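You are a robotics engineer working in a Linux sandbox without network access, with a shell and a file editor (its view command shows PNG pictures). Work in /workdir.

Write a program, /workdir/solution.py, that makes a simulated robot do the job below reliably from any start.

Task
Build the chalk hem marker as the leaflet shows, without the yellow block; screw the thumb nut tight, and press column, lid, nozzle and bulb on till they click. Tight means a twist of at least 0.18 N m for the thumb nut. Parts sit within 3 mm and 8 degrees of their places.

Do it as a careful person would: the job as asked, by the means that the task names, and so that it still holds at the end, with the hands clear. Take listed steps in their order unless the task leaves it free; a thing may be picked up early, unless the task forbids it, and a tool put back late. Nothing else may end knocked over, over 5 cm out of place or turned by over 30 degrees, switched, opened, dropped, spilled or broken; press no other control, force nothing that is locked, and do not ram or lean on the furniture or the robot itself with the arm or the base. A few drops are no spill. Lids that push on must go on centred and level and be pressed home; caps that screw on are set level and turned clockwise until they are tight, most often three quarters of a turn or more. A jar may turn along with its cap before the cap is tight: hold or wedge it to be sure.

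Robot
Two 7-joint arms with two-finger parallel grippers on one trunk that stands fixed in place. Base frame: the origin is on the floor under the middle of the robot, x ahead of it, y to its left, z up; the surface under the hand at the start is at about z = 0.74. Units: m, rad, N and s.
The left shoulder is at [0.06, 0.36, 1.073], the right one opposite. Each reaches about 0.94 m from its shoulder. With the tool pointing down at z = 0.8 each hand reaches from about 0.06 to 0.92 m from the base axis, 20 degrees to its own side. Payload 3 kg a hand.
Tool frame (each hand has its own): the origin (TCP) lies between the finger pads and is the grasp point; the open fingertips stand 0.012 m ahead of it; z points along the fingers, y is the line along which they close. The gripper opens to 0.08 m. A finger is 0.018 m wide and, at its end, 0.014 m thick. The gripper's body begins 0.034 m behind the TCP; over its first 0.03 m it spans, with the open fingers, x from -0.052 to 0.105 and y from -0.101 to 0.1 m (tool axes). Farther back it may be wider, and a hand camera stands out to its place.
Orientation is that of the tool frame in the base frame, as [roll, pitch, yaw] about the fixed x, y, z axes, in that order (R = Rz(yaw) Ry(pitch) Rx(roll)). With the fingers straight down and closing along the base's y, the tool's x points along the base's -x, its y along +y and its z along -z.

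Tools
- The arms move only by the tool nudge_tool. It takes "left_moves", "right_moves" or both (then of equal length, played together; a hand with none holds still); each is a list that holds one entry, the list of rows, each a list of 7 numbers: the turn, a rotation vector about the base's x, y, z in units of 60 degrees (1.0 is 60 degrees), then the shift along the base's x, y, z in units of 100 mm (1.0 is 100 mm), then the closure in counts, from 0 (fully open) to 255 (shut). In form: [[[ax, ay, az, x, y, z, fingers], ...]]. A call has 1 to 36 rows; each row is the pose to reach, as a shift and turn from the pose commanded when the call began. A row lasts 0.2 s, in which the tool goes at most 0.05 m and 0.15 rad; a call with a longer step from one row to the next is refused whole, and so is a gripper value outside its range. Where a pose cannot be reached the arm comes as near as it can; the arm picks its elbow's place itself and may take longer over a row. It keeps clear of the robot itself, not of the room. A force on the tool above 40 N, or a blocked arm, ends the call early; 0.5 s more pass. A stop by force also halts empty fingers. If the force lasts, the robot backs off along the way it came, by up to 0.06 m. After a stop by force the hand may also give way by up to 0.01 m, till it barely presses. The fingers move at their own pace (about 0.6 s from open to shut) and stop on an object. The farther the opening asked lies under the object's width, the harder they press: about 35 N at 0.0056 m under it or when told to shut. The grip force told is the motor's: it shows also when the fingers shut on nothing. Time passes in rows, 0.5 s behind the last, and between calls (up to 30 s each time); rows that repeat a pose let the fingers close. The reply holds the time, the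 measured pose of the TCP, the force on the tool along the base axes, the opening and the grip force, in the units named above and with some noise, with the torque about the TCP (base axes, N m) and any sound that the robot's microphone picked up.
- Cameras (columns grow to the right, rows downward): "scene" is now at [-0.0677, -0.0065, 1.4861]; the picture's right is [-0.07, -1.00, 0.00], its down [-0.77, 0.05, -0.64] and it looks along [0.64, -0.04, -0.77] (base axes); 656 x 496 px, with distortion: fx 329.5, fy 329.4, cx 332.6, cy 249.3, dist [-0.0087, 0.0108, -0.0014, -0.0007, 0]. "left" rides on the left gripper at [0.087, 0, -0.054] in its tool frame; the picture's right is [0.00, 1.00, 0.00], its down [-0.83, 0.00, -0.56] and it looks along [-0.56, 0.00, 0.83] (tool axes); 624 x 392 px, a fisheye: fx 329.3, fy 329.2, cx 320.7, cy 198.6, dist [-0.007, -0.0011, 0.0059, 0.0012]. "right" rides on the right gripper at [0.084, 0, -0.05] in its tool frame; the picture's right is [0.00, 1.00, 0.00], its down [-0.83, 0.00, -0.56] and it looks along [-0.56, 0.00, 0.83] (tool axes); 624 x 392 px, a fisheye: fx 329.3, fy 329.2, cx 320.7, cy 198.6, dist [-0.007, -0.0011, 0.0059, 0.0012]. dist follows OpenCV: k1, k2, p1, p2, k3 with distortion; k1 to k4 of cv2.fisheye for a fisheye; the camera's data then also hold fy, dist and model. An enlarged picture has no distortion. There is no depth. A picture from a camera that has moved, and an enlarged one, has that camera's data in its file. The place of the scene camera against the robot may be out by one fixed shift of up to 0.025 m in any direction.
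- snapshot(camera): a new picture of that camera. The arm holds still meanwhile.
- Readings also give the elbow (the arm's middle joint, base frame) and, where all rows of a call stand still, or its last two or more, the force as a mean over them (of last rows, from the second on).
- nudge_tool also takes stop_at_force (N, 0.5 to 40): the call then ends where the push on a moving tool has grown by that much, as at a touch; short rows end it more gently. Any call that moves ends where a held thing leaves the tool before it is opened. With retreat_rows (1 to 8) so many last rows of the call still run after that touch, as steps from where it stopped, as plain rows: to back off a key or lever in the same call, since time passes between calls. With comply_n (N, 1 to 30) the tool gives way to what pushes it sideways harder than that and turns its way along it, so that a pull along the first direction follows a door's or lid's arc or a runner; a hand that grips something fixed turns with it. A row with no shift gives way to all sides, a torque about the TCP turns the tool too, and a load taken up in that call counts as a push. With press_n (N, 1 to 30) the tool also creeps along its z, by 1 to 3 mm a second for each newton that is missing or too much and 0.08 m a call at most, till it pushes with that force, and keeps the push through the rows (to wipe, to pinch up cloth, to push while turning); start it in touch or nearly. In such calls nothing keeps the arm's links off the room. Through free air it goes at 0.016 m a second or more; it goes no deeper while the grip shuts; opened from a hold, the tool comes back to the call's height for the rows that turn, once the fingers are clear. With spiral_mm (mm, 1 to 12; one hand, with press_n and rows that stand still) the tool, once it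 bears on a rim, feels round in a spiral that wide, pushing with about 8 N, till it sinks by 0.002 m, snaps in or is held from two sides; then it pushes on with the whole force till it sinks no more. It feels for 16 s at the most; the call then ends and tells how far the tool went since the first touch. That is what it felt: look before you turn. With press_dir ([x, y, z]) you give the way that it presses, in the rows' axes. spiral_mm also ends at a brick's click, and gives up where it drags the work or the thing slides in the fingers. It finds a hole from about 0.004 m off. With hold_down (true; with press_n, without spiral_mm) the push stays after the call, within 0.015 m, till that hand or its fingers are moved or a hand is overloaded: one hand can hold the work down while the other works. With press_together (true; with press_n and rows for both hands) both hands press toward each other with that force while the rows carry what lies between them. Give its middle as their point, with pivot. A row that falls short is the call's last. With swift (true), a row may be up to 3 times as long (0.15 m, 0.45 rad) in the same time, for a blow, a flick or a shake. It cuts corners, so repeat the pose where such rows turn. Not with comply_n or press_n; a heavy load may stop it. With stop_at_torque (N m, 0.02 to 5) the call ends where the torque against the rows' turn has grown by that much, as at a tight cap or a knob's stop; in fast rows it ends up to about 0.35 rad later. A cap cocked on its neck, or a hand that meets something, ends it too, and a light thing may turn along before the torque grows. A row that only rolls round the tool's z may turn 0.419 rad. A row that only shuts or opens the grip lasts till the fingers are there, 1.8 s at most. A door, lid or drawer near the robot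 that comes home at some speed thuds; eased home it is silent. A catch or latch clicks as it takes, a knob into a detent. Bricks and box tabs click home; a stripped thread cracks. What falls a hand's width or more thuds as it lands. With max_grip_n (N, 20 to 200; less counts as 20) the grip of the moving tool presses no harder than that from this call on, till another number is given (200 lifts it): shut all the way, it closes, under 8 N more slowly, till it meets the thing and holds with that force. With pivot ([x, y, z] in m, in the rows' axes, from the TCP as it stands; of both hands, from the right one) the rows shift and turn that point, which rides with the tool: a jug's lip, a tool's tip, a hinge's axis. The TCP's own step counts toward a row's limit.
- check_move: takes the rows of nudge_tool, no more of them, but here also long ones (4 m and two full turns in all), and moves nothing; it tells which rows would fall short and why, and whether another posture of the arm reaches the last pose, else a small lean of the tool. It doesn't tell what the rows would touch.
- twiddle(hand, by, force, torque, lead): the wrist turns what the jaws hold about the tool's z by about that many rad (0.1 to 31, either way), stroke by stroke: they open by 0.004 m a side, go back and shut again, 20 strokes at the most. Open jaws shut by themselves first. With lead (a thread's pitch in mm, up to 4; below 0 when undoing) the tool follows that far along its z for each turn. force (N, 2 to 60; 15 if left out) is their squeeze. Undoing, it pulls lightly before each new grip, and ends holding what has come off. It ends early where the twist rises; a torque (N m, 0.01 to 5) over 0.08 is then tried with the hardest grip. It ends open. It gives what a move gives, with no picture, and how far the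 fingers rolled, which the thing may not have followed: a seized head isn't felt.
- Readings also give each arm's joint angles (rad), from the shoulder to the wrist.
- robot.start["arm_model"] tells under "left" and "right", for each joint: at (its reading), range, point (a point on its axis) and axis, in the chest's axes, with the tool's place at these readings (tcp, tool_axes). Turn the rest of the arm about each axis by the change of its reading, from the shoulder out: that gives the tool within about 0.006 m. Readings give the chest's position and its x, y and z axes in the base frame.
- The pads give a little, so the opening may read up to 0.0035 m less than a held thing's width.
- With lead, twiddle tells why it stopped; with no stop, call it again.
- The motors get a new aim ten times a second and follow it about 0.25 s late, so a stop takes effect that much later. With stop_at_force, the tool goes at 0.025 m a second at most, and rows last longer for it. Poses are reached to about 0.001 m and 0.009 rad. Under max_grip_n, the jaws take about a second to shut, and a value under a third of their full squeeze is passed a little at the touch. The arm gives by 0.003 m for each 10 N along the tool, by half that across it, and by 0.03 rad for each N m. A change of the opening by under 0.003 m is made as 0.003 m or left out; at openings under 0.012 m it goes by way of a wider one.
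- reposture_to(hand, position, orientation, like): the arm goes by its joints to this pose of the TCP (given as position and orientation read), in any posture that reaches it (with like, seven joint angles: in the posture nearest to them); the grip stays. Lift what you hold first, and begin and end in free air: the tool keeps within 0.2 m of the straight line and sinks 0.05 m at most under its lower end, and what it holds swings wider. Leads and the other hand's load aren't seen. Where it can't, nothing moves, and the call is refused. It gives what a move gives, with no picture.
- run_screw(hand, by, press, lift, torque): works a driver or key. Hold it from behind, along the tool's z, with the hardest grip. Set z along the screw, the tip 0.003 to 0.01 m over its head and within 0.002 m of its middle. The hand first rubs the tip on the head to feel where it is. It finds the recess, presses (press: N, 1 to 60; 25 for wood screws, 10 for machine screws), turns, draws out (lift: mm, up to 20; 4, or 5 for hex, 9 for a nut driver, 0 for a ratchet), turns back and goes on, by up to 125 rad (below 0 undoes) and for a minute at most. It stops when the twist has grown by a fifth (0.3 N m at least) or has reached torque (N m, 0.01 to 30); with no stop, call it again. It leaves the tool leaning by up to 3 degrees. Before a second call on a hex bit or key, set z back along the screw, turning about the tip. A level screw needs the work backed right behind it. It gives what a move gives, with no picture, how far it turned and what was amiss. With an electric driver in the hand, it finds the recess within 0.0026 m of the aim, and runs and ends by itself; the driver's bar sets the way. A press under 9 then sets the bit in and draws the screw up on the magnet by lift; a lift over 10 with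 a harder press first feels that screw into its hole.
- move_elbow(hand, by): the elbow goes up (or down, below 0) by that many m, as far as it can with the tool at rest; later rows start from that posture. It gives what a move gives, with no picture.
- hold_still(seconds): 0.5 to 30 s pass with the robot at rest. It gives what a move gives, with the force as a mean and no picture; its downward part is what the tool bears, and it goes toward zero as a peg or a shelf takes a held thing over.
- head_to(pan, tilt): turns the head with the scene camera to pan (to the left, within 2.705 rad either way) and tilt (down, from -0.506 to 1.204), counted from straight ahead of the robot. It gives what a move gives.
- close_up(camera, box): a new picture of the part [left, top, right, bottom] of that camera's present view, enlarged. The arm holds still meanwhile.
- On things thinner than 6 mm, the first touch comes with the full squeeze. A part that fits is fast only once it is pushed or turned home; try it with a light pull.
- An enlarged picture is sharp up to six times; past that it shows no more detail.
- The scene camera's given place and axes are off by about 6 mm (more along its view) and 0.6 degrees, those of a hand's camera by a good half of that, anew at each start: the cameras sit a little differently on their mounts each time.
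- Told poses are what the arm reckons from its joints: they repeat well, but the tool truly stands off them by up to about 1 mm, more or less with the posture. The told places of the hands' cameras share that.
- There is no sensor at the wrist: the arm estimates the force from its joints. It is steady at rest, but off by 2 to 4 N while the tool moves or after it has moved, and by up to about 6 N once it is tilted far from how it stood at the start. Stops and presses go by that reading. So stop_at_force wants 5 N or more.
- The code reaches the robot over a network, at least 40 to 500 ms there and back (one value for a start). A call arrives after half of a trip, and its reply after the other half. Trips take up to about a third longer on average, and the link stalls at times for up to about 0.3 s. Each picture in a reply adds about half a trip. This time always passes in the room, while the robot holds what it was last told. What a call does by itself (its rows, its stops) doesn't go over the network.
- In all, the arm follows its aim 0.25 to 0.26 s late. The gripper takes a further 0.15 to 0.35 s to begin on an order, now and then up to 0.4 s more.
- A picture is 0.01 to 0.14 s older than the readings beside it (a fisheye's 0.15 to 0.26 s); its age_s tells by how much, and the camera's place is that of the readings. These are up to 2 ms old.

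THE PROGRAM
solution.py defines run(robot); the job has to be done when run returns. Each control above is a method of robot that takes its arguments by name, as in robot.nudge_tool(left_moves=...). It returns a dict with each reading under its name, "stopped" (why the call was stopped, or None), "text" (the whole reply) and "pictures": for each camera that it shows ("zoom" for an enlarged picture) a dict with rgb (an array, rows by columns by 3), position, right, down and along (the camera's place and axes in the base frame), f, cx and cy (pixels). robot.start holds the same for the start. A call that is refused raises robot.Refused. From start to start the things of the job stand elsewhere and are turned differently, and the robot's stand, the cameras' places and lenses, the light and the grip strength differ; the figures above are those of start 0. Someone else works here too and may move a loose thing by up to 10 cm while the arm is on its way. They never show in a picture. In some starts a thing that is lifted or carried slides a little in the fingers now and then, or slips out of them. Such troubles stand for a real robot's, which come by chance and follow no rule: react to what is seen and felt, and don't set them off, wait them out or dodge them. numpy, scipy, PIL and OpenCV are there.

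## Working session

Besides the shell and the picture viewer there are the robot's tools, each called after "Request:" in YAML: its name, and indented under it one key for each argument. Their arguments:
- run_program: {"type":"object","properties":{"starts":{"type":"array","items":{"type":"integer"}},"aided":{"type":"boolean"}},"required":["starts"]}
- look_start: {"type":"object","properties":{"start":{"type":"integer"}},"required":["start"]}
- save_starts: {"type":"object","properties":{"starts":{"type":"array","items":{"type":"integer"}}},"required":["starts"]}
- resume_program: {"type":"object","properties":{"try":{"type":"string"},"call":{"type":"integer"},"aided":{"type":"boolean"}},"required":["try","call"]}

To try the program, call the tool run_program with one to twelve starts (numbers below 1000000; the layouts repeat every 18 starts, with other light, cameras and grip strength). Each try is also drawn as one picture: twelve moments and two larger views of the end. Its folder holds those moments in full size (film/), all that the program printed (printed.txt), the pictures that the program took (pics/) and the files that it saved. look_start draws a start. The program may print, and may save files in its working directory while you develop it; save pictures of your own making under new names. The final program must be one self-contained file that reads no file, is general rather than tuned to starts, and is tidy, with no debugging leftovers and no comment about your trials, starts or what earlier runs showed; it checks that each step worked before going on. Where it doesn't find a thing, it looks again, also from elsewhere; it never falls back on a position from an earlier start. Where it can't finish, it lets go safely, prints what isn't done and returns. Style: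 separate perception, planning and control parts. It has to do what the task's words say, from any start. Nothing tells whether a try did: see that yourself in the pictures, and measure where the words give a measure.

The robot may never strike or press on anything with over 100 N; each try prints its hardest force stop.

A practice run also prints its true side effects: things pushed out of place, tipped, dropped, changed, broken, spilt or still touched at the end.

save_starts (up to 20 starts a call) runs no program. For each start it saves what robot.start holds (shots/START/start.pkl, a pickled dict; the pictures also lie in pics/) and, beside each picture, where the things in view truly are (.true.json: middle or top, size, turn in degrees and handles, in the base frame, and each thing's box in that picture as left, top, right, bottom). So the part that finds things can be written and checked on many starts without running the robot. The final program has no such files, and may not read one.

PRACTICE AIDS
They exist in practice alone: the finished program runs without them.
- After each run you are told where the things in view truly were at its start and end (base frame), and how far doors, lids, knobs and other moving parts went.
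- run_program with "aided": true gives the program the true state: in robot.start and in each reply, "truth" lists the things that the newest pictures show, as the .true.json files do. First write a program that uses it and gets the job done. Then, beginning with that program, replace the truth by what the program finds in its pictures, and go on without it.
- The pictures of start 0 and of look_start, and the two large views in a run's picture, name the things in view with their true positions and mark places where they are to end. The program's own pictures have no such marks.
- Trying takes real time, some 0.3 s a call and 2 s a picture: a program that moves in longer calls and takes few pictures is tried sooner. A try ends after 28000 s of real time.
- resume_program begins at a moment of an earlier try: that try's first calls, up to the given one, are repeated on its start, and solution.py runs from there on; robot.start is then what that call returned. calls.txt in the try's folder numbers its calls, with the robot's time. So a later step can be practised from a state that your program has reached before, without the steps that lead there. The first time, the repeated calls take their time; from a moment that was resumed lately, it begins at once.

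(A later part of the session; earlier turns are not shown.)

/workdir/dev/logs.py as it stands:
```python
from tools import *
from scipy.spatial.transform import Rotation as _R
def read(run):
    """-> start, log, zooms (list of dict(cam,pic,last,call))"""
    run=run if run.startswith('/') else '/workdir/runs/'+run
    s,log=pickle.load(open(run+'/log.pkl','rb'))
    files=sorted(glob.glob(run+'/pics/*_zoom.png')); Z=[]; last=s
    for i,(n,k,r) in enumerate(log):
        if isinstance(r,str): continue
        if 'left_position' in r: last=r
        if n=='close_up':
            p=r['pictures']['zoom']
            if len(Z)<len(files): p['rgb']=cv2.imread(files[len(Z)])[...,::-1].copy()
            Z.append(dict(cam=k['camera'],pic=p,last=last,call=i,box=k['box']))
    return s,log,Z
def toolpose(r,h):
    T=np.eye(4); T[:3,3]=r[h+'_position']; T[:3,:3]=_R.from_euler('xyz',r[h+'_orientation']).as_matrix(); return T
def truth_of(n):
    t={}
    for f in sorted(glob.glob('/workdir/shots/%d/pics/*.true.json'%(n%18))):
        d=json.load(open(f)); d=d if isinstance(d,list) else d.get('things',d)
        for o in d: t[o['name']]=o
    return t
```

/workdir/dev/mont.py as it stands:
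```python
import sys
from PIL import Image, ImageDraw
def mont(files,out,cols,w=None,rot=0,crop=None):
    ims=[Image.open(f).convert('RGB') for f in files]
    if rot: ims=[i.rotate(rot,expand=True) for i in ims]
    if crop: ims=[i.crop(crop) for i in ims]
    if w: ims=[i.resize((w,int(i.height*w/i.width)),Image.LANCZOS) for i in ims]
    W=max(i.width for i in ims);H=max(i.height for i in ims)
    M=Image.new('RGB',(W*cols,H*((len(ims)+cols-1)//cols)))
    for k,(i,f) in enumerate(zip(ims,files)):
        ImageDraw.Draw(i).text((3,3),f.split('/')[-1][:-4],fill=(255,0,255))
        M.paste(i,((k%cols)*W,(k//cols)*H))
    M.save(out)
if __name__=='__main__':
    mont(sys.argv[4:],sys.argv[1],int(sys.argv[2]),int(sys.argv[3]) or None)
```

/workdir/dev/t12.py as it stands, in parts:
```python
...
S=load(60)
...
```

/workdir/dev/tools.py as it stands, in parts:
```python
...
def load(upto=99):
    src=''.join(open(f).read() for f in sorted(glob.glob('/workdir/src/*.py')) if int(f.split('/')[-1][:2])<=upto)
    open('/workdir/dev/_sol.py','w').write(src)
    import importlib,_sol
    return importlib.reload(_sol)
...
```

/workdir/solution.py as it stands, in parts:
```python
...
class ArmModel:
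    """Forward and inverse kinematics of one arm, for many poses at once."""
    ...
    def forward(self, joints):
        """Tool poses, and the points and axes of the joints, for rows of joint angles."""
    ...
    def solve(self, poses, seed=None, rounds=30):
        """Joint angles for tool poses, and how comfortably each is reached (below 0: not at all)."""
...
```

View /tmp/m.png

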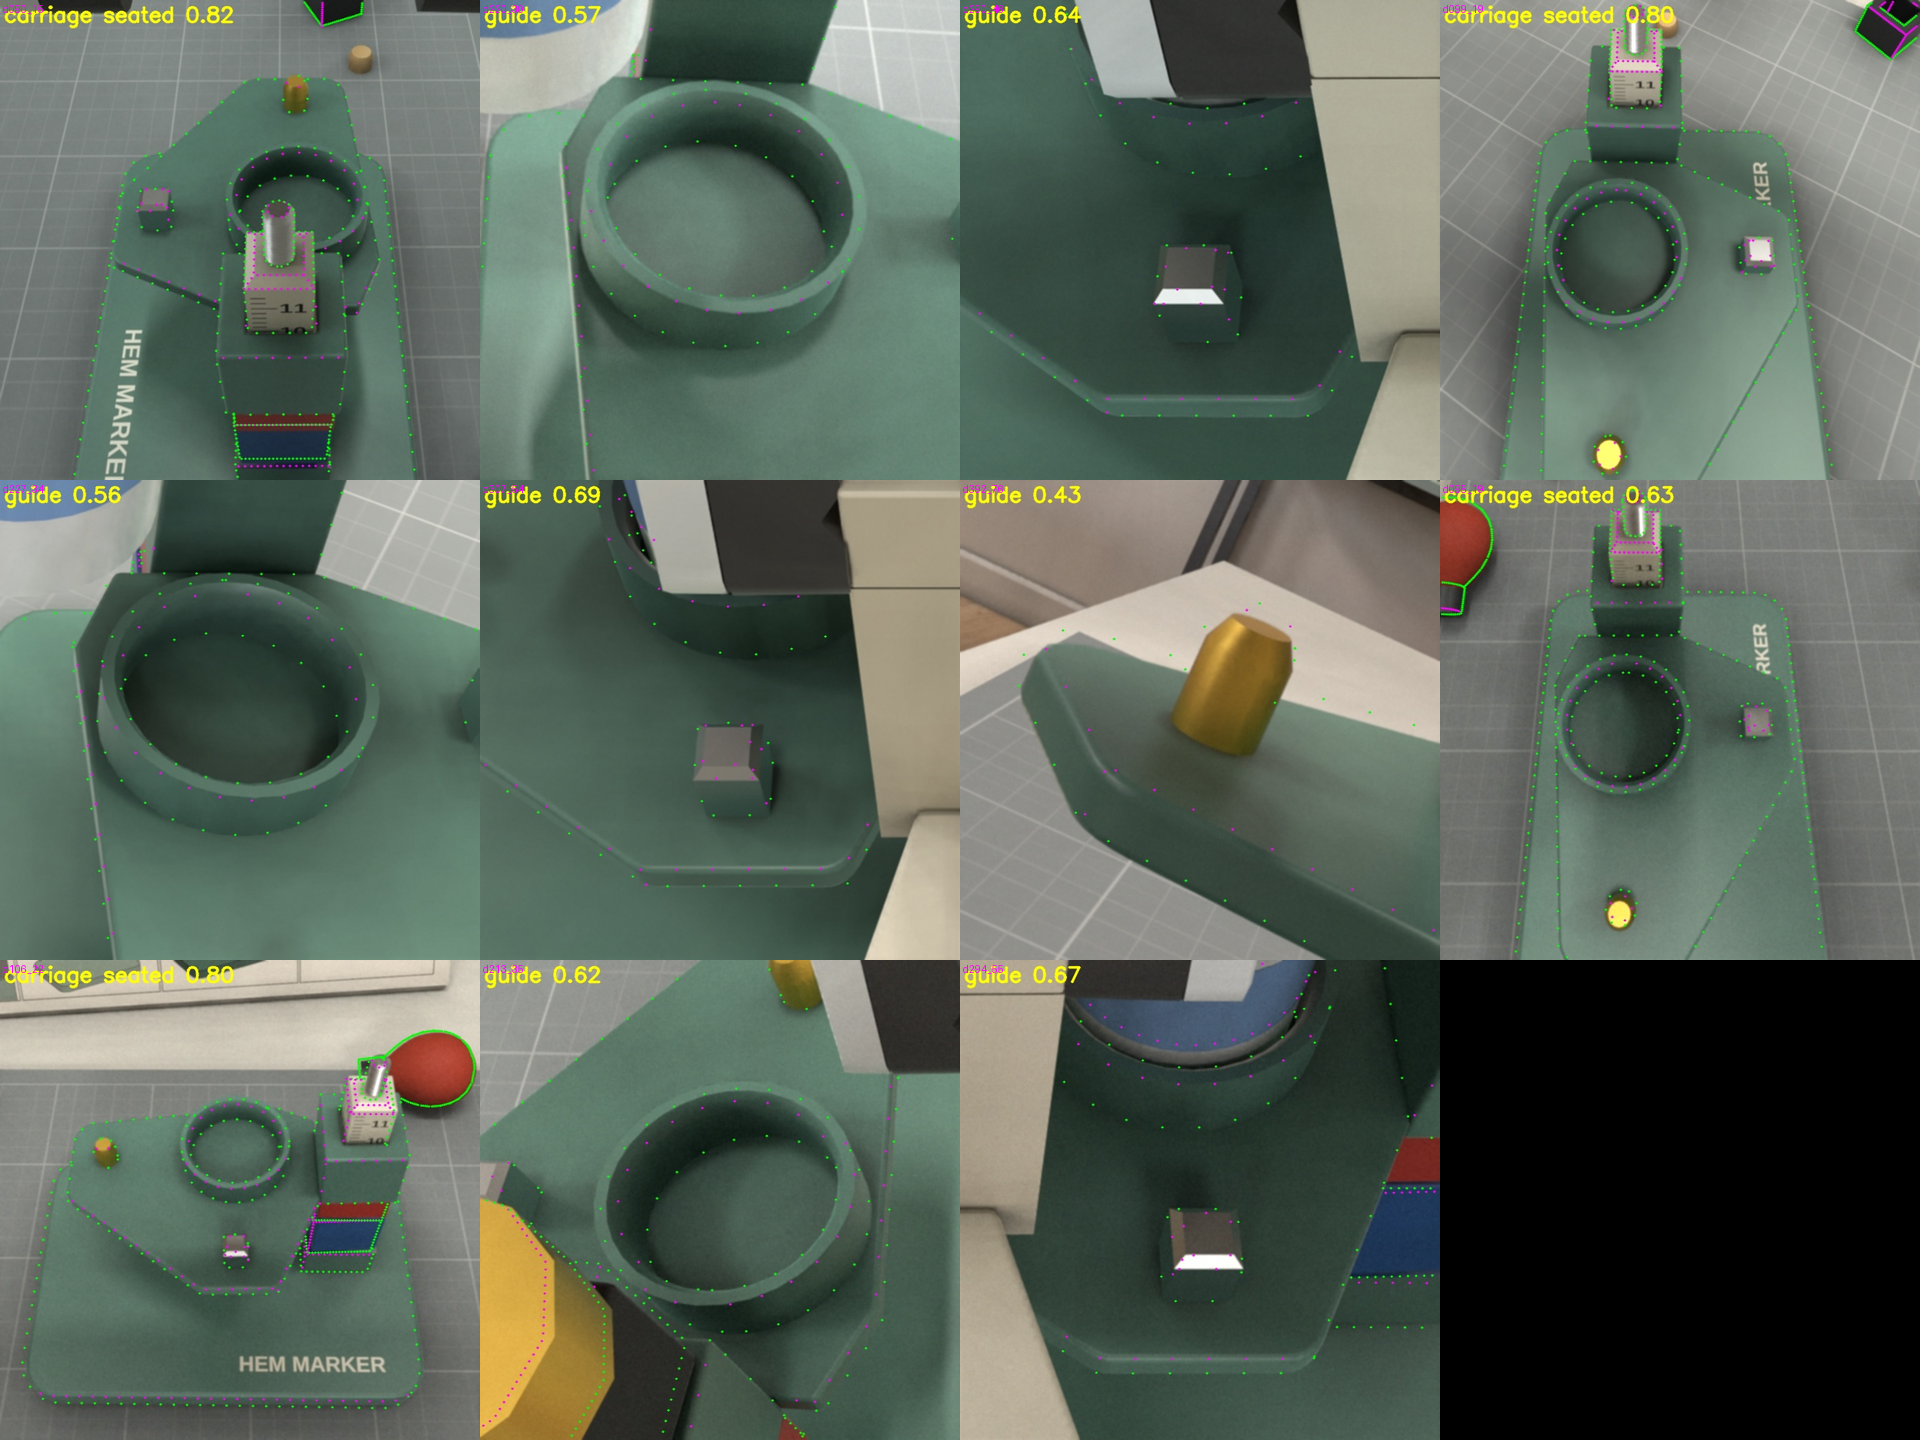

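```bash
cd /workdir/dev && export OMP_NUM_THREADS=1 OPENBLAS_NUM_THREADS=1 && cat tools.py | head -31; cat t12.py; cat > t13.py <<'E'
from logs import *
import importlib.util
src=open('/workdir/solution.py').read().split('# ---- development only ----')[0]
import types; S=types.ModuleType('sol'); sys.modules['sol']=S; exec(src,S.__dict__)
for run in sys.argv[1:]:
    s,log=pickle.load(open('/workdir/runs/%s/log.pkl'%run,'rb'))
    for h in ('left','right'):
        m=S.ArmModel(s['arm_model'][h],np.array(s['chest position'])); last=None
        for i,(n,k,r) in enumerate(log,1):
            if isinstance(r,str) or h+'_position' not in r: continue
            q=np.array(r[h+'_joint angles']); qm=m.solve(toolpose(r,h))[0][0]
            e,em=m.forward(np.array([q,qm]))[1][:,3]
            d=e-em
            if last is None or np.linalg.norm(d-last)>0.07:
                last=d; print(run[-2:],h[0],i,np.round(r[h+'_position'],2),'q',q.round(1),'m',qm.round(1),'d',d.round(2))
E
python3 t13.py 016_start17 016_start12
```

```text
import sys,glob,pickle,json,time
sys.path.insert(0,'/workdir/dev')
def load(upto=99):
    src=''.join(open(f).read() for f in sorted(glob.glob('/workdir/src/*.py')) if int(f.split('/')[-1][:2])<=upto)
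    open('/workdir/dev/_sol.py','w').write(src)
    import importlib,_sol
    return importlib.reload(_sol)
import numpy as np, cv2
def campose(p):
    R=np.array([p['right'],p['down'],p['along']],float).T
    u,_,v=np.linalg.svd(R); T=np.eye(4); T[:3,:3]=u@v; T[:3,3]=p['position']; return T
def overlay(S,view,bodies,scale=1,crop=True,raw=None,count=500):
    im=np.clip(view.image if raw is None else raw,0,255).astype(np.uint8)
    im=cv2.resize(im,None,fx=scale,fy=scale,interpolation=cv2.INTER_CUBIC); P=[]
    for i,(sh,T) in enumerate(bodies):
        l=S.outline(sh,T,view,[b for j,b in enumerate(bodies) if j!=i],count=count)
        for p,r in zip(l.pixels,l.rim):
            q=(p+0.5)*scale-0.5; P.append(q)
            cv2.circle(im,(int(q[0]*16),int(q[1]*16)),10,(0,255,0) if r else (255,0,255),-1,cv2.LINE_AA,4)
    if crop and P:
        P=np.array(P); c=(P.min(0)+P.max(0))/2; h=(P.max(0)-P.min(0)).max()/2+15
        x0,y0=np.maximum(c-h,0).astype(int); im=im[y0:int(c[1]+h),x0:int(c[0]+h)]
    return im
def sheet(ims,out,cols=3,w=500,labels=None):
    rows=(len(ims)+cols-1)//cols; M=np.zeros((rows*w,cols*w,3),np.uint8)
    for k,i in enumerate(ims):
        s=w/max(i.shape[:2]); i=cv2.resize(np.ascontiguousarray(i),None,fx=s,fy=s,interpolation=cv2.INTER_AREA if s<1 else cv2.INTER_CUBIC)[:w,:w]
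        i=np.ascontiguousarray(i[::-1,::-1])
        if labels: cv2.putText(i,str(labels[k]),(3,14),0,0.45,(255,255,0),1,cv2.LINE_AA)
        M[(k//cols)*w:(k//cols)*w+i.shape[0],(k%cols)*w:(k%cols)*w+i.shape[1]]=i
    cv2.imwrite(out,M[...,::-1])
from logs import *
S=load(60)
from _sol import *
np.set_printoptions(linewidth=200,legacy='1.25',suppress=True)
for run in sys.argv[1:]:
    s,log=pickle.load(open('/workdir/runs/%s/log.pkl'%run,'rb'))
    models={h:ArmModel(s['arm_model'][h],np.array(s['chest position'])) for h in HANDS}
    if run==sys.argv[1]: print(s['arm_model']['right']['range'], models['right'].points.round(3))
    last=None
    for i,(n,k,r) in enumerate(log,1):
        if n!='nudge_tool' or isinstance(r,str): continue
        h='left' if 'left_moves' in k else 'right'
        T=frame(r[h+'_position'],Rotation.from_euler('xyz',r[h+'_orientation']).as_matrix())
        q,c=models[h].solve(T); e=models[h].forward(q)[1][0,3]
        real=models[h].forward(np.array([r[h+'_joint angles']]))[1][0]
        el=np.array(r[h+'_elbow'])
        key=(h,tuple((el/0.04).round()))
        if np.linalg.norm(e-el)>0.12 and (last is None or np.linalg.norm(el-last)>0.05):
            print(run[4:],i,h[0],'tcp',T[:3,3].round(2),'z',T[:3,2].round(2),'q',np.round(r[h+'_joint angles'],1),'mine',q[0].round(1),'elbow',el.round(2),'mine',e.round(2),'wrist',real[5].round(2)); last=el
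17 l 1 [0.43 0.54 1.04] q [-0.  -0.4 -0.4  2.5 -0.2  1.  -0.3] m [-0.3 -0.4 -0.2  2.6 -0.1  1.  -0.4] d [-0.01  0.03 -0.  ]
17 l 63 [ 0.6  -0.09  0.92] q [ 0.9  0.6 -0.3  1.6  0.2  1.   0.6] m [ 0.6  0.6  0.1  1.6 -0.1  1.   0.8] d [-0.03 -0.04 -0.  ]
17 l 213 [0.54 0.15 0.83] q [-0.2  0.6  0.6  2.1 -0.   1.  -2.2] m [ 0.2  0.5  0.1  2.   0.3  1.  -2.4] d [ 0.02  0.07 -0.01]
17 l 236 [ 0.55 -0.08  0.91] q [ 0.8  0.5 -0.1  1.9 -0.1  0.6  0.6] m [ 0.6  0.5  0.1  1.9 -0.3  0.6  0.7] d [-0.02 -0.02  0.  ]
17 l 245 [0.43 0.54 1.04] q [ 0.2 -0.5 -0.6  2.5 -0.3  1.  -0.2] m [-0.3 -0.4 -0.2  2.6 -0.1  1.  -0.4] d [-0.02  0.06 -0.01]
17 l 360 [0.69 0.1  0.83] q [ 0.4  0.8 -0.1  1.4  0.4  1.2 -2.4] m [ 0.2  0.8  0.1  1.4  0.2  1.1 -2.3] d [-0.01 -0.03 -0.  ]
17 l 367 [ 0.52 -0.05  0.91] q [ 2.   1.  -1.2  2.2 -0.3  0.2 -1.5] m [ 0.8  0.4  0.1  2.1 -1.5  0.9 -0.8] d [-0.19 -0.14 -0.11]
17 l 369 [0.69 0.07 0.79] q [ 0.4  1.  -0.1  1.3  0.4  1.1 -2.5] m [ 0.3  1.   0.1  1.3  0.2  1.1 -2.4] d [-0.01 -0.02  0.  ]
17 l 375 [0.44 0.53 1.03] q [ 0.2 -0.4 -0.6  2.5 -0.3  1.  -0.3] m [-0.3 -0.4 -0.2  2.6 -0.1  1.  -0.4] d [-0.02  0.05 -0.01]
17 l 391 [0.69 0.11 0.84] q [ 0.4  0.8 -0.1  1.5  0.5  1.1 -2.5] m [ 0.2  0.8  0.1  1.5  0.3  1.1 -2.4] d [-0.01 -0.03 -0.  ]
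17 l 398 [ 0.52 -0.05  0.89] q [ 2.   1.1 -1.2  2.2 -0.1  0.2 -1.6] m [ 0.8  0.4  0.1  2.1 -1.5  0.9 -0.8] d [-0.2  -0.14 -0.13]
17 l 400 [0.69 0.07 0.79] q [ 0.4  0.9 -0.   1.4  0.5  1.1 -2.5] m [ 0.2  0.9  0.1  1.4  0.3  1.  -2.5] d [-0.01 -0.02 -0.  ]
17 l 406 [0.44 0.53 1.03] q [ 0.1 -0.4 -0.5  2.5 -0.2  1.  -0.3] m [-0.3 -0.4 -0.2  2.6 -0.1  1.  -0.4] d [-0.02  0.05 -0.01]
17 l 422 [0.69 0.11 0.83] q [ 0.4  0.8 -0.1  1.4  0.4  1.1 -2.4] m [ 0.2  0.8  0.1  1.5  0.3  1.1 -2.3] d [-0.01 -0.03 -0.  ]
17 l 429 [ 0.52 -0.05  0.91] q [ 2.   1.  -1.2  2.2 -0.2  0.2 -1.6] m [ 0.8  0.4  0.1  2.1 -1.5  0.9 -0.8] d [-0.19 -0.14 -0.11]
17 l 431 [0.69 0.07 0.79] q [ 0.4  0.9 -0.   1.4  0.4  1.1 -2.5] m [ 0.3  0.9  0.1  1.4  0.3  1.1 -2.4] d [-0.01 -0.02  0.  ]
17 l 459 [ 0.52 -0.05  0.91] q [ 1.8  0.7 -1.1  2.2 -1.   0.4 -1. ] m [ 0.8  0.4  0.1  2.1 -1.5  0.9 -0.8] d [-0.12 -0.1  -0.04]
17 l 461 [0.69 0.07 0.79] q [ 0.3  1.   0.   1.1  0.3  1.3 -2.3] m [ 0.3  1.   0.1  1.1  0.2  1.3 -2.2] d [-0.   -0.01 -0.  ]
17 l 488 [ 0.52 -0.05  0.91] q [ 1.8  0.7 -1.   2.2 -1.   0.4 -1. ] m [ 0.8  0.4  0.1  2.1 -1.5  0.9 -0.8] d [-0.12 -0.1  -0.04]
17 r 1 [ 0.45 -0.26  1.07] q [ 0.2 -0.4  0.1  2.5  0.   1.1  0.2] m [ 0.2 -0.4  0.   2.5  0.   1.1  0.2] d [-0.    0.01 -0.  ]
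17 r 39 [ 0.43 -0.54  1.04] q [ 0.3 -0.5 -0.7  2.5 -0.4  1.  -0.2] m [-0.3 -0.4 -0.2  2.5 -0.1  1.  -0.4] d [-0.03 -0.08 -0.01]
17 r 77 [ 0.44 -0.12  0.83] q [ 0.8  0.3 -0.2  2.4 -0.1  0.6 -0.5] m [ 0.5  0.2  0.1  2.4 -0.3  0.6 -0.4] d [-0.02  0.02 -0.  ]
17 r 210 [ 0.43 -0.54  1.04] q [ 0.5 -0.6 -0.9  2.5 -0.5  1.1 -0. ] m [-0.3 -0.4 -0.2  2.6 -0.1  1.  -0.4] d [-0.05 -0.13 -0.04]
17 r 246 [ 0.67 -0.38  0.82] q [ 2.2 -0.9 -2.1  1.9 -1.1  0.9 -1.8] m [ 0.   0.6 -0.   2.   0.   0.6 -2.4] d [-0.02 -0.19 -0.08]
17 r 252 [ 0.56 -0.09  0.92] q [ 2.4 -0.8 -1.8  2.1 -0.9  1.1 -1.5] m [ 0.4  0.3  0.1  2.1 -0.   0.8 -2.1] d [ 0.09 -0.17 -0.08]
17 r 261 [ 0.54 -0.32  0.82] q [ 1.9 -0.9 -2.   2.3 -0.9  0.9 -1.7] m [ 0.   0.3  0.   2.4  0.3  0.6 -2.5] d [-0.01 -0.23 -0.1 ]
17 r 268 [ 0.56 -0.09  0.92] q [ 2.4 -0.9 -1.8  2.  -0.8  1.1 -1.4] m [ 0.3  0.3  0.1  2.1  0.2  0.9 -2.1] d [ 0.09 -0.18 -0.1 ]
17 r 278 [ 0.58 -0.43  0.84] q [ 1.8 -1.  -1.9  2.1 -0.9  1.1 -2. ] m [-0.1  0.4 -0.1  2.2  0.2  0.8 -2.7] d [-0.05 -0.23 -0.11]
17 r 280 [ 0.58 -0.4   0.85] q [ 2.4 -0.7 -2.3  2.  -0.7  1.3  0.1] m [ 0.   0.5 -0.1  2.  -0.1  1.1 -0.3] d [-0.   -0.13 -0.03]
17 r 288 [ 0.51 -0.37  0.82] q [ 1.5 -1.1 -1.9  2.4 -0.8  0.7 -1.4] m [-0.1  0.3 -0.   2.4  0.9  0.7 -2.6] d [-0.1  -0.27 -0.16]
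17 r 291 [ 0.57 -0.38  0.79] q [ 2.4 -0.7 -2.3  2.2 -1.4  1.1 -0.7] m [ 0.2  0.5 -0.1  2.3 -1.   0.6 -0.8] d [ 0.01 -0.15 -0.04]
17 r 297 [ 0.43 -0.54  1.04] q [ 2.   0.5 -2.5  2.5  0.3  1.  -0.7] m [-0.3 -0.4 -0.2  2.6 -0.1  1.  -0.4] d [ 0.06  0.1  -0.01]
17 r 305 [ 0.55 -0.14  0.95] q [ 1.4  0.4 -1.1  2.   0.5  1.1  0.1] m [0.3 0.2 0.1 2.1 0.1 1.  0.4] d [-0.04  0.1  -0.02]
17 r 309 [ 0.58 -0.43  0.84] q [ 0.3  0.4 -0.5  2.2  0.4  0.8 -2.9] m [-0.1  0.4 -0.1  2.2  0.2  0.8 -2.7] d [ 0.01  0.05 -0.01]
17 r 311 [ 0.57 -0.35  0.81] q [ 1.2  0.8 -1.   2.3  0.1  0.5 -1.6] m [ 0.2  0.4 -0.1  2.3 -0.9  0.7 -0.9] d [-0.05  0.17 -0.06]
17 r 317 [ 0.5  -0.37  0.82] q [-0.   0.4 -0.3  2.4  1.1  1.1 -2.8] m [-0.2  0.4 -0.   2.4  1.1  1.1 -2.7] d [ 0.01  0.02 -0.  ]
17 r 359 [ 0.43 -0.54  1.04] q [ 0.5 -0.6 -0.9  2.5 -0.5  1.1 -0. ] m [-0.3 -0.4 -0.2  2.6 -0.1  1.  -0.4] d [-0.04 -0.12 -0.03]
17 r 384 [ 0.51 -0.08  0.95] q [ 1.1  0.2 -0.5  2.1  0.2  1.1  0.1] m [0.4 0.2 0.1 2.1 0.  1.  0.2] d [-0.02  0.03 -0.  ]
17 r 390 [ 0.43 -0.54  1.04] q [ 0.1 -0.4 -0.5  2.5 -0.3  1.  -0.3] m [-0.3 -0.4 -0.2  2.6 -0.1  1.  -0.4] d [-0.02 -0.05 -0.01]
17 r 452 [ 0.43 -0.54  1.04] q [-0.9 -0.4  0.5  2.5  0.2  1.  -0.6] m [-0.3 -0.4 -0.2  2.6 -0.1  1.  -0.4] d [ 0.04  0.07 -0.01]
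17 r 475 [ 0.51 -0.08  0.95] q [-0.5  0.4  1.1  2.1 -0.3  1.1  0.4] m [0.4 0.2 0.1 2.1 0.  1.  0.2] d [ 0.05 -0.07 -0.02]
17 r 481 [ 0.43 -0.54  1.04] q [-2.5  0.7  2.1  2.5 -0.6  1.2  0.1] m [-0.3 -0.4 -0.2  2.6 -0.1  1.  -0.4] d [-0.05 -0.16 -0.06]
12 l 1 [0.43 0.54 1.04] q [-0.1 -0.4 -0.3  2.6 -0.1  1.  -0.3] m [-0.3 -0.4 -0.2  2.6 -0.1  1.  -0.4] d [-0.01  0.02 -0.  ]
12 l 99 [ 0.55 -0.08  0.92] q [ 0.1  0.7  0.8  1.7 -0.6  1.  -0.5] m [ 0.6  0.5  0.1  1.8 -0.1  0.9 -0.8] d [ 0.06  0.07 -0.03]
12 l 109 [0.55 0.29 0.82] q [-0.8  0.5  0.9  2.4 -0.8  0.6 -1.9] m [ 0.1  0.3  0.   2.4  0.   0.4 -2.4] d [ 0.01  0.14 -0.03]
12 l 116 [ 0.55 -0.08  0.92] q [ 0.1  0.7  0.8  1.7 -0.6  1.  -0.5] m [ 0.6  0.5  0.1  1.8 -0.1  0.9 -0.7] d [ 0.06  0.06 -0.02]
12 l 129 [ 0.55 -0.08  0.89] q [-0.1  0.9  1.1  1.7 -0.9  1.1 -2.8] m [ 0.6  0.6  0.1  1.8 -0.1  0.8 -3.3] d [ 0.1   0.11 -0.07]
12 l 131 [ 0.55 -0.08  0.89] q [ 0.1  0.7  0.7  1.7 -0.6  0.9 -0.7] m [ 0.6  0.6  0.1  1.8 -0.1  0.8 -1. ] d [ 0.06  0.07 -0.03]
12 l 134 [ 0.55 -0.09  0.89] q [-0.1  1.   1.1  1.7 -0.9  1.1 -3. ] m [ 0.6  0.6  0.1  1.8 -0.1  0.8 -3.4] d [ 0.1   0.11 -0.07]
12 l 136 [ 0.55 -0.08  0.89] q [ 0.1  0.7  0.7  1.7 -0.6  0.9 -0.7] m [ 0.6  0.6  0.1  1.8 -0.1  0.8 -1. ] d [ 0.06  0.07 -0.03]
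12 l 141 [0.43 0.54 1.04] q [-0.8 -0.4  0.4  2.5  0.2  1.  -0.6] m [-0.3 -0.4 -0.2  2.5 -0.1  1.  -0.4] d [ 0.03 -0.06 -0.  ]
12 l 211 [ 0.36 -0.09  0.84] q [ 0.2  0.5  0.8  2.2 -0.7  0.6  0.1] m [ 0.8  0.4  0.2  2.3 -0.2  0.5 -0.2] d [ 0.07  0.05 -0.02]
12 l 227 [0.43 0.54 1.04] q [-0.9 -0.4  0.5  2.5  0.2  1.  -0.6] m [-0.3 -0.4 -0.2  2.6 -0.1  1.  -0.4] d [ 0.04 -0.07 -0.01]
12 l 345 [0.55 0.02 0.94] q [-0.3  0.5  1.   2.  -0.5  0.9  1. ] m [ 0.5  0.3  0.1  2.  -0.1  0.8  0.6] d [ 0.06  0.08 -0.02]
12 l 347 [0.43 0.54 1.04] q [-1.  -0.4  0.5  2.5  0.2  1.  -0.6] m [-0.3 -0.4 -0.2  2.6 -0.1  1.  -0.4] d [ 0.04 -0.08 -0.01]
12 l 374 [0.55 0.02 0.94] q [-0.3  0.5  1.   2.  -0.5  0.9  0.9] m [ 0.5  0.3  0.1  2.  -0.1  0.8  0.6] d [ 0.06  0.08 -0.02]
12 l 376 [0.43 0.54 1.04] q [-1.  -0.4  0.5  2.5  0.2  1.  -0.6] m [-0.3 -0.4 -0.2  2.5 -0.1  1.  -0.4] d [ 0.04 -0.08 -0.01]
12 l 403 [0.55 0.02 0.94] q [-0.3  0.5  1.   2.  -0.5  0.9  1. ] m [ 0.5  0.3  0.1  2.  -0.1  0.8  0.6] d [ 0.06  0.08 -0.02]
12 l 405 [0.43 0.54 1.04] q [-0.9 -0.4  0.5  2.5  0.2  1.  -0.6] m [-0.3 -0.4 -0.2  2.6 -0.1  1.  -0.4] d [ 0.04 -0.07 -0.01]
12 l 432 [0.55 0.02 0.94] q [-0.3  0.5  1.   2.  -0.5  0.9  1. ] m [ 0.5  0.3  0.1  2.  -0.   0.8  0.6] d [ 0.06  0.08 -0.02]
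12 l 434 [0.43 0.54 1.04] q [-1.  -0.4  0.5  2.5  0.2  1.  -0.6] m [-0.3 -0.4 -0.2  2.6 -0.1  1.  -0.4] d [ 0.04 -0.08 -0.01]
12 r 1 [ 0.55 -0.19  0.99] q [ 0.2  0.   0.1  2.3 -0.   0.9  0.3] m [0.3 0.  0.1 2.3 0.  0.9 0.3] d [ 0.  0. -0.]
12 r 151 [ 0.55 -0.07  0.91] q [-0.2  0.4  0.8  2.1 -0.4  0.8  0.8] m [ 0.4  0.3  0.1  2.1 -0.   0.7  0.6] d [ 0.04 -0.06 -0.01]
12 r 153 [ 0.56 -0.07  0.89] q [-0.5  0.7  1.1  2.1 -0.8  0.9 -1.2] m [ 0.4  0.3  0.1  2.1 -0.   0.7 -1.7] d [ 0.08 -0.14 -0.06]
12 r 156 [ 0.56 -0.07  0.89] q [-0.1  0.4  0.6  2.1 -0.4  0.7  1.4] m [ 0.4  0.3  0.1  2.1 -0.1  0.7  1.2] d [ 0.03 -0.05 -0.01]
12 r 158 [ 0.56 -0.07  0.89] q [-0.5  0.7  1.1  2.1 -0.8  0.9 -0.8] m [ 0.4  0.3  0.1  2.1 -0.1  0.7 -1.3] d [ 0.07 -0.13 -0.05]
12 r 159 [ 0.55 -0.07  0.89] q [-0.6  0.9  1.3  2.1 -1.1  1.1 -2.6] m [ 0.4  0.3  0.1  2.1 -0.1  0.7 -3.2] d [ 0.1  -0.18 -0.1 ]
12 r 160 [ 0.56 -0.07  0.89] q [-0.4  0.6  1.   2.1 -0.7  0.8 -0.4] m [ 0.4  0.3  0.1  2.1 -0.   0.7 -0.8] d [ 0.06 -0.11 -0.04]
12 r 161 [ 0.56 -0.07  0.89] q [-0.1  0.4  0.6  2.1 -0.4  0.7  1.4] m [ 0.4  0.3  0.1  2.1 -0.1  0.7  1.2] d [ 0.03 -0.05 -0.01]
12 r 163 [ 0.56 -0.07  0.89] q [-0.5  0.7  1.1  2.1 -0.8  0.9 -0.8] m [ 0.4  0.3  0.1  2.1 -0.   0.7 -1.2] d [ 0.07 -0.12 -0.04]
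12 r 164 [ 0.56 -0.07  0.89] q [-0.6  0.9  1.3  2.  -1.1  1.1 -2.6] m [ 0.4  0.3  0.1  2.1 -0.1  0.7 -3.2] d [ 0.1  -0.18 -0.1 ]
12 r 165 [ 0.56 -0.07  0.89] q [-0.4  0.6  1.   2.1 -0.7  0.8 -0.4] m [ 0.4  0.3  0.1  2.1 -0.   0.7 -0.8] d [ 0.06 -0.11 -0.04]
12 r 166 [ 0.56 -0.07  0.89] q [-0.1  0.4  0.7  2.1 -0.4  0.7  1.4] m [ 0.4  0.3  0.1  2.1 -0.1  0.7  1.2] d [ 0.03 -0.06 -0.01]
12 r 168 [ 0.55 -0.07  0.89] q [-0.5  0.7  1.1  2.1 -0.8  0.9 -0.9] m [ 0.4  0.3  0.1  2.1 -0.   0.7 -1.4] d [ 0.07 -0.13 -0.05]
12 r 169 [ 0.56 -0.07  0.89] q [-0.6  0.9  1.3  2.  -1.1  1.1 -2.6] m [ 0.4  0.3  0.1  2.1 -0.1  0.7 -3.2] d [ 0.1  -0.18 -0.1 ]
12 r 170 [ 0.55 -0.07  0.89] q [-0.4  0.6  1.   2.1 -0.7  0.8 -0.4] m [ 0.4  0.3  0.1  2.1 -0.1  0.7 -0.8] d [ 0.06 -0.11 -0.04]
12 r 171 [ 0.55 -0.07  0.89] q [-0.1  0.4  0.7  2.1 -0.4  0.7  1.4] m [ 0.4  0.3  0.1  2.1 -0.1  0.7  1.2] d [ 0.03 -0.06 -0.01]
12 r 173 [ 0.55 -0.07  0.89] q [-0.5  0.7  1.1  2.1 -0.8  0.9 -0.8] m [ 0.4  0.3  0.1  2.1 -0.   0.7 -1.2] d [ 0.07 -0.13 -0.05]
12 r 174 [ 0.55 -0.07  0.89] q [-0.6  0.9  1.3  2.1 -1.1  1.1 -2.6] m [ 0.4  0.3  0.1  2.1 -0.1  0.7 -3.2] d [ 0.1  -0.18 -0.1 ]
12 r 175 [ 0.55 -0.07  0.89] q [-0.4  0.6  1.   2.1 -0.7  0.8 -0.4] m [ 0.4  0.3  0.1  2.1 -0.   0.7 -0.8] d [ 0.06 -0.11 -0.04]
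12 r 176 [ 0.56 -0.07  0.89] q [-0.1  0.4  0.7  2.1 -0.4  0.7  1.4] m [ 0.4  0.3  0.1  2.1 -0.1  0.7  1.2] d [ 0.03 -0.06 -0.01]
12 r 178 [ 0.56 -0.07  0.89] q [-0.5  0.7  1.1  2.1 -0.8  0.9 -0.9] m [ 0.4  0.3  0.1  2.1 -0.   0.7 -1.4] d [ 0.07 -0.13 -0.05]
12 r 179 [ 0.56 -0.07  0.89] q [-0.6  0.9  1.3  2.1 -1.1  1.1 -2.6] m [ 0.4  0.3  0.1  2.1 -0.1  0.7 -3.2] d [ 0.1  -0.18 -0.1 ]
12 r 180 [ 0.55 -0.07  0.89] q [-0.4  0.6  1.   2.1 -0.7  0.8 -0.4] m [ 0.4  0.3  0.1  2.1 -0.1  0.7 -0.8] d [ 0.06 -0.11 -0.04]
12 r 184 [ 0.55 -0.07  0.89] q [-0.6  0.9  1.3  2.  -1.1  1.1 -2.6] m [ 0.4  0.3  0.1  2.1 -0.1  0.7 -3.2] d [ 0.1  -0.18 -0.1 ]
12 r 185 [ 0.55 -0.07  0.89] q [-0.5  0.6  1.   2.1 -0.7  0.8 -0.4] m [ 0.4  0.3  0.1  2.1 -0.   0.7 -0.8] d [ 0.07 -0.12 -0.04]
12 r 186 [ 0.55 -0.07  0.89] q [-0.1  0.4  0.7  2.1 -0.4  0.7  1.4] m [ 0.4  0.3  0.1  2.1 -0.1  0.7  1.2] d [ 0.03 -0.06 -0.01]
12 r 188 [ 0.56 -0.07  0.89] q [-0.5  0.7  1.1  2.1 -0.8  0.9 -0.9] m [ 0.4  0.3  0.1  2.1 -0.   0.7 -1.4] d [ 0.07 -0.13 -0.05]
12 r 189 [ 0.55 -0.07  0.89] q [-0.6  0.9  1.3  2.  -1.1  1.1 -2.6] m [ 0.4  0.3  0.1  2.1 -0.1  0.7 -3.2] d [ 0.1  -0.18 -0.1 ]
12 r 190 [ 0.55 -0.07  0.89] q [-0.4  0.6  1.   2.1 -0.7  0.8 -0.4] m [ 0.4  0.3  0.1  2.1 -0.   0.7 -0.8] d [ 0.07 -0.11 -0.04]
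12 r 191 [ 0.55 -0.07  0.89] q [-0.1  0.4  0.7  2.1 -0.4  0.7  1.4] m [ 0.4  0.3  0.1  2.1 -0.1  0.7  1.2] d [ 0.03 -0.06 -0.01]
12 r 193 [ 0.55 -0.07  0.89] q [-0.5  0.7  1.1  2.1 -0.8  0.9 -0.9] m [ 0.4  0.3  0.1  2.1 -0.   0.7 -1.4] d [ 0.08 -0.13 -0.05]
12 r 194 [ 0.55 -0.07  0.89] q [-0.6  0.9  1.3  2.1 -1.1  1.1 -2.6] m [ 0.4  0.3  0.1  2.1 -0.1  0.7 -3.2] d [ 0.1  -0.18 -0.1 ]
12 r 208 [ 0.37 -0.06  0.85] q [-0.2  0.4  0.9  2.3 -0.5  1.1  0.1] m [ 0.6  0.3  0.2  2.3 -0.2  1.  -0.1] d [ 0.07 -0.07 -0.02]
12 r 210 [ 0.43 -0.54  1.04] q [-0.8 -0.4  0.3  2.6  0.2  1.  -0.6] m [-0.3 -0.4 -0.2  2.6 -0.1  1.  -0.4] d [ 0.03  0.06 -0.  ]
12 r 229 [ 0.49 -0.24  0.82] q [-0.2  0.3  0.5  2.4 -0.2  0.7 -2.9] m [ 0.2  0.3  0.   2.4 -0.   0.6 -3.1] d [ 0.01 -0.04 -0.  ]
12 r 323 [ 0.63 -0.17  0.82] q [-0.6  0.8  0.8  2.   0.   0.6 -1.6] m [ 0.1  0.6  0.2  2.   0.8  0.8 -2.1] d [ 0.02 -0.13 -0.04]
12 r 329 [0.49 0.02 0.9 ] q [ 0.5  0.8  0.5  1.4 -0.6  1.8 -0.2] m [ 0.8  0.7  0.1  1.5 -0.4  1.7 -0.4] d [ 0.04 -0.04 -0.01]
12 r 331 [ 0.63 -0.14  0.79] q [-0.5  0.9  0.8  2.  -0.   0.5 -1.6] m [ 0.1  0.7  0.2  1.9  0.8  0.7 -2.1] d [ 0.02 -0.12 -0.04]
12 r 337 [ 0.43 -0.54  1.04] q [-1.1 -0.5  0.6  2.5  0.3  1.  -0.7] m [-0.3 -0.4 -0.2  2.5 -0.1  1.  -0.4] d [ 0.05  0.09 -0.01]
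12 r 348 [ 0.63 -0.12  0.85] q [-0.3  0.8  0.8  1.7 -0.6  1.1  0.7] m [0.3 0.6 0.1 1.8 0.  1.  0.4] d [ 0.04 -0.11 -0.04]
12 r 350 [ 0.64 -0.15  0.85] q [-0.7  1.1  1.2  1.9 -0.9  1.  -1.3] m [ 0.2  0.5  0.1  1.9  0.2  0.7 -2. ] d [ 0.05 -0.19 -0.11]
12 r 358 [0.49 0.02 0.9 ] q [ 0.3  0.9  0.9  1.4 -0.8  1.9 -0.1] m [ 0.8  0.7  0.1  1.5 -0.4  1.7 -0.4] d [ 0.07 -0.06 -0.04]
12 r 360 [ 0.63 -0.14  0.79] q [-0.8  1.3  1.1  2.  -0.8  0.7 -1.1] m [ 0.1  0.7  0.2  2.   0.8  0.7 -2.1] d [ 0.01 -0.22 -0.14]
12 r 366 [ 0.43 -0.54  1.04] q [-2.5  0.7  2.2  2.5 -0.6  1.1  0. ] m [-0.3 -0.4 -0.2  2.5 -0.1  1.  -0.4] d [-0.05 -0.15 -0.05]
12 r 377 [ 0.63 -0.12  0.85] q [-2.1 -0.8  2.4  1.7  0.6  1.1  0. ] m [0.3 0.6 0.1 1.8 0.  1.  0.4] d [-0.04  0.11 -0.03]
12 r 395 [ 0.43 -0.54  1.04] q [-1.6 -0.8  1.1  2.5  0.7  1.2 -1. ] m [-0.3 -0.4 -0.2  2.6 -0.1  1.  -0.4] d [ 0.13  0.2  -0.07]
12 r 406 [ 0.63 -0.12  0.85] q [-1.9 -1.1  2.   1.7  1.   1.3 -0.2] m [0.3 0.6 0.1 1.8 0.  1.  0.3] d [-0.07  0.18 -0.09]
12 r 410 [ 0.63 -0.17  0.82] q [-2.2 -0.8  2.4  1.9  1.3  1.2 -2.3] m [ 0.1  0.6  0.2  2.   0.8  0.7 -2.1] d [-0.03  0.14 -0.03]
12 r 416 [0.49 0.02 0.9 ] q [-1.5 -1.1  2.1  1.5  0.4  1.7 -0.9] m [ 0.8  0.7  0.1  1.5 -0.4  1.7 -0.4] d [-0.12  0.1  -0.07]
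12 r 418 [ 0.63 -0.14  0.79] q [-2.3 -0.8  2.4  1.9  1.4  1.1 -2.3] m [ 0.1  0.7  0.2  1.9  0.8  0.7 -2.1] d [-0.04  0.14 -0.03]
12 r 424 [ 0.43 -0.54  1.04] q [-1.6 -0.8  1.1  2.5  0.7  1.2 -1. ] m [-0.3 -0.4 -0.2  2.6 -0.1  1.  -0.4] d [ 0.13  0.2  -0.07]
12 r 435 [ 0.63 -0.12  0.85] q [-1.9 -1.1  2.   1.7  1.   1.3 -0.2] m [0.3 0.6 0.1 1.8 0.  1.  0.3] d [-0.07  0.18 -0.09]
12 r 439 [ 0.63 -0.16  0.82] q [-2.2 -0.8  2.4  1.9  1.4  1.1 -2.4] m [ 0.1  0.6  0.2  2.   0.8  0.7 -2.2] d [-0.03  0.14 -0.03]
12 r 445 [0.49 0.02 0.9 ] q [-1.5 -1.1  2.1  1.5  0.4  1.7 -0.9] m [ 0.8  0.7  0.1  1.5 -0.4  1.7 -0.4] d [-0.12  0.1  -0.07]
```

```bash
cd /workdir && ls shots/13/pics runs/016_start13 runs/016_start13/film | head -50; python3 dev/mont.py /tmp/m.png 3 640 shots/13/pics/000_scene.png shots/5/pics/000_scene.png shots/7/pics/000_scene.png shots/16/pics/000_scene.png shots/9/pics/000_scene.png shots/3/pics/000_scene.png
```

```text
runs/016_start13:
calls.txt
film
film.png
log.pkl
pics
printed.txt
solution.py

runs/016_start13/film:
00_0s.png
01_0s.png
02_0s.png
03_6s.png
04_6s.png
05_6s.png
06_6s.png
07_6s.png
08_6s.png
09_7s.png
10_7s.png
11_7s.png

shots/13/pics:
000_left.json
000_left.png
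000_left.true.json
000_right.json
000_right.png
000_right.true.json
000_scene.json
000_scene.png
000_scene.true.json
```

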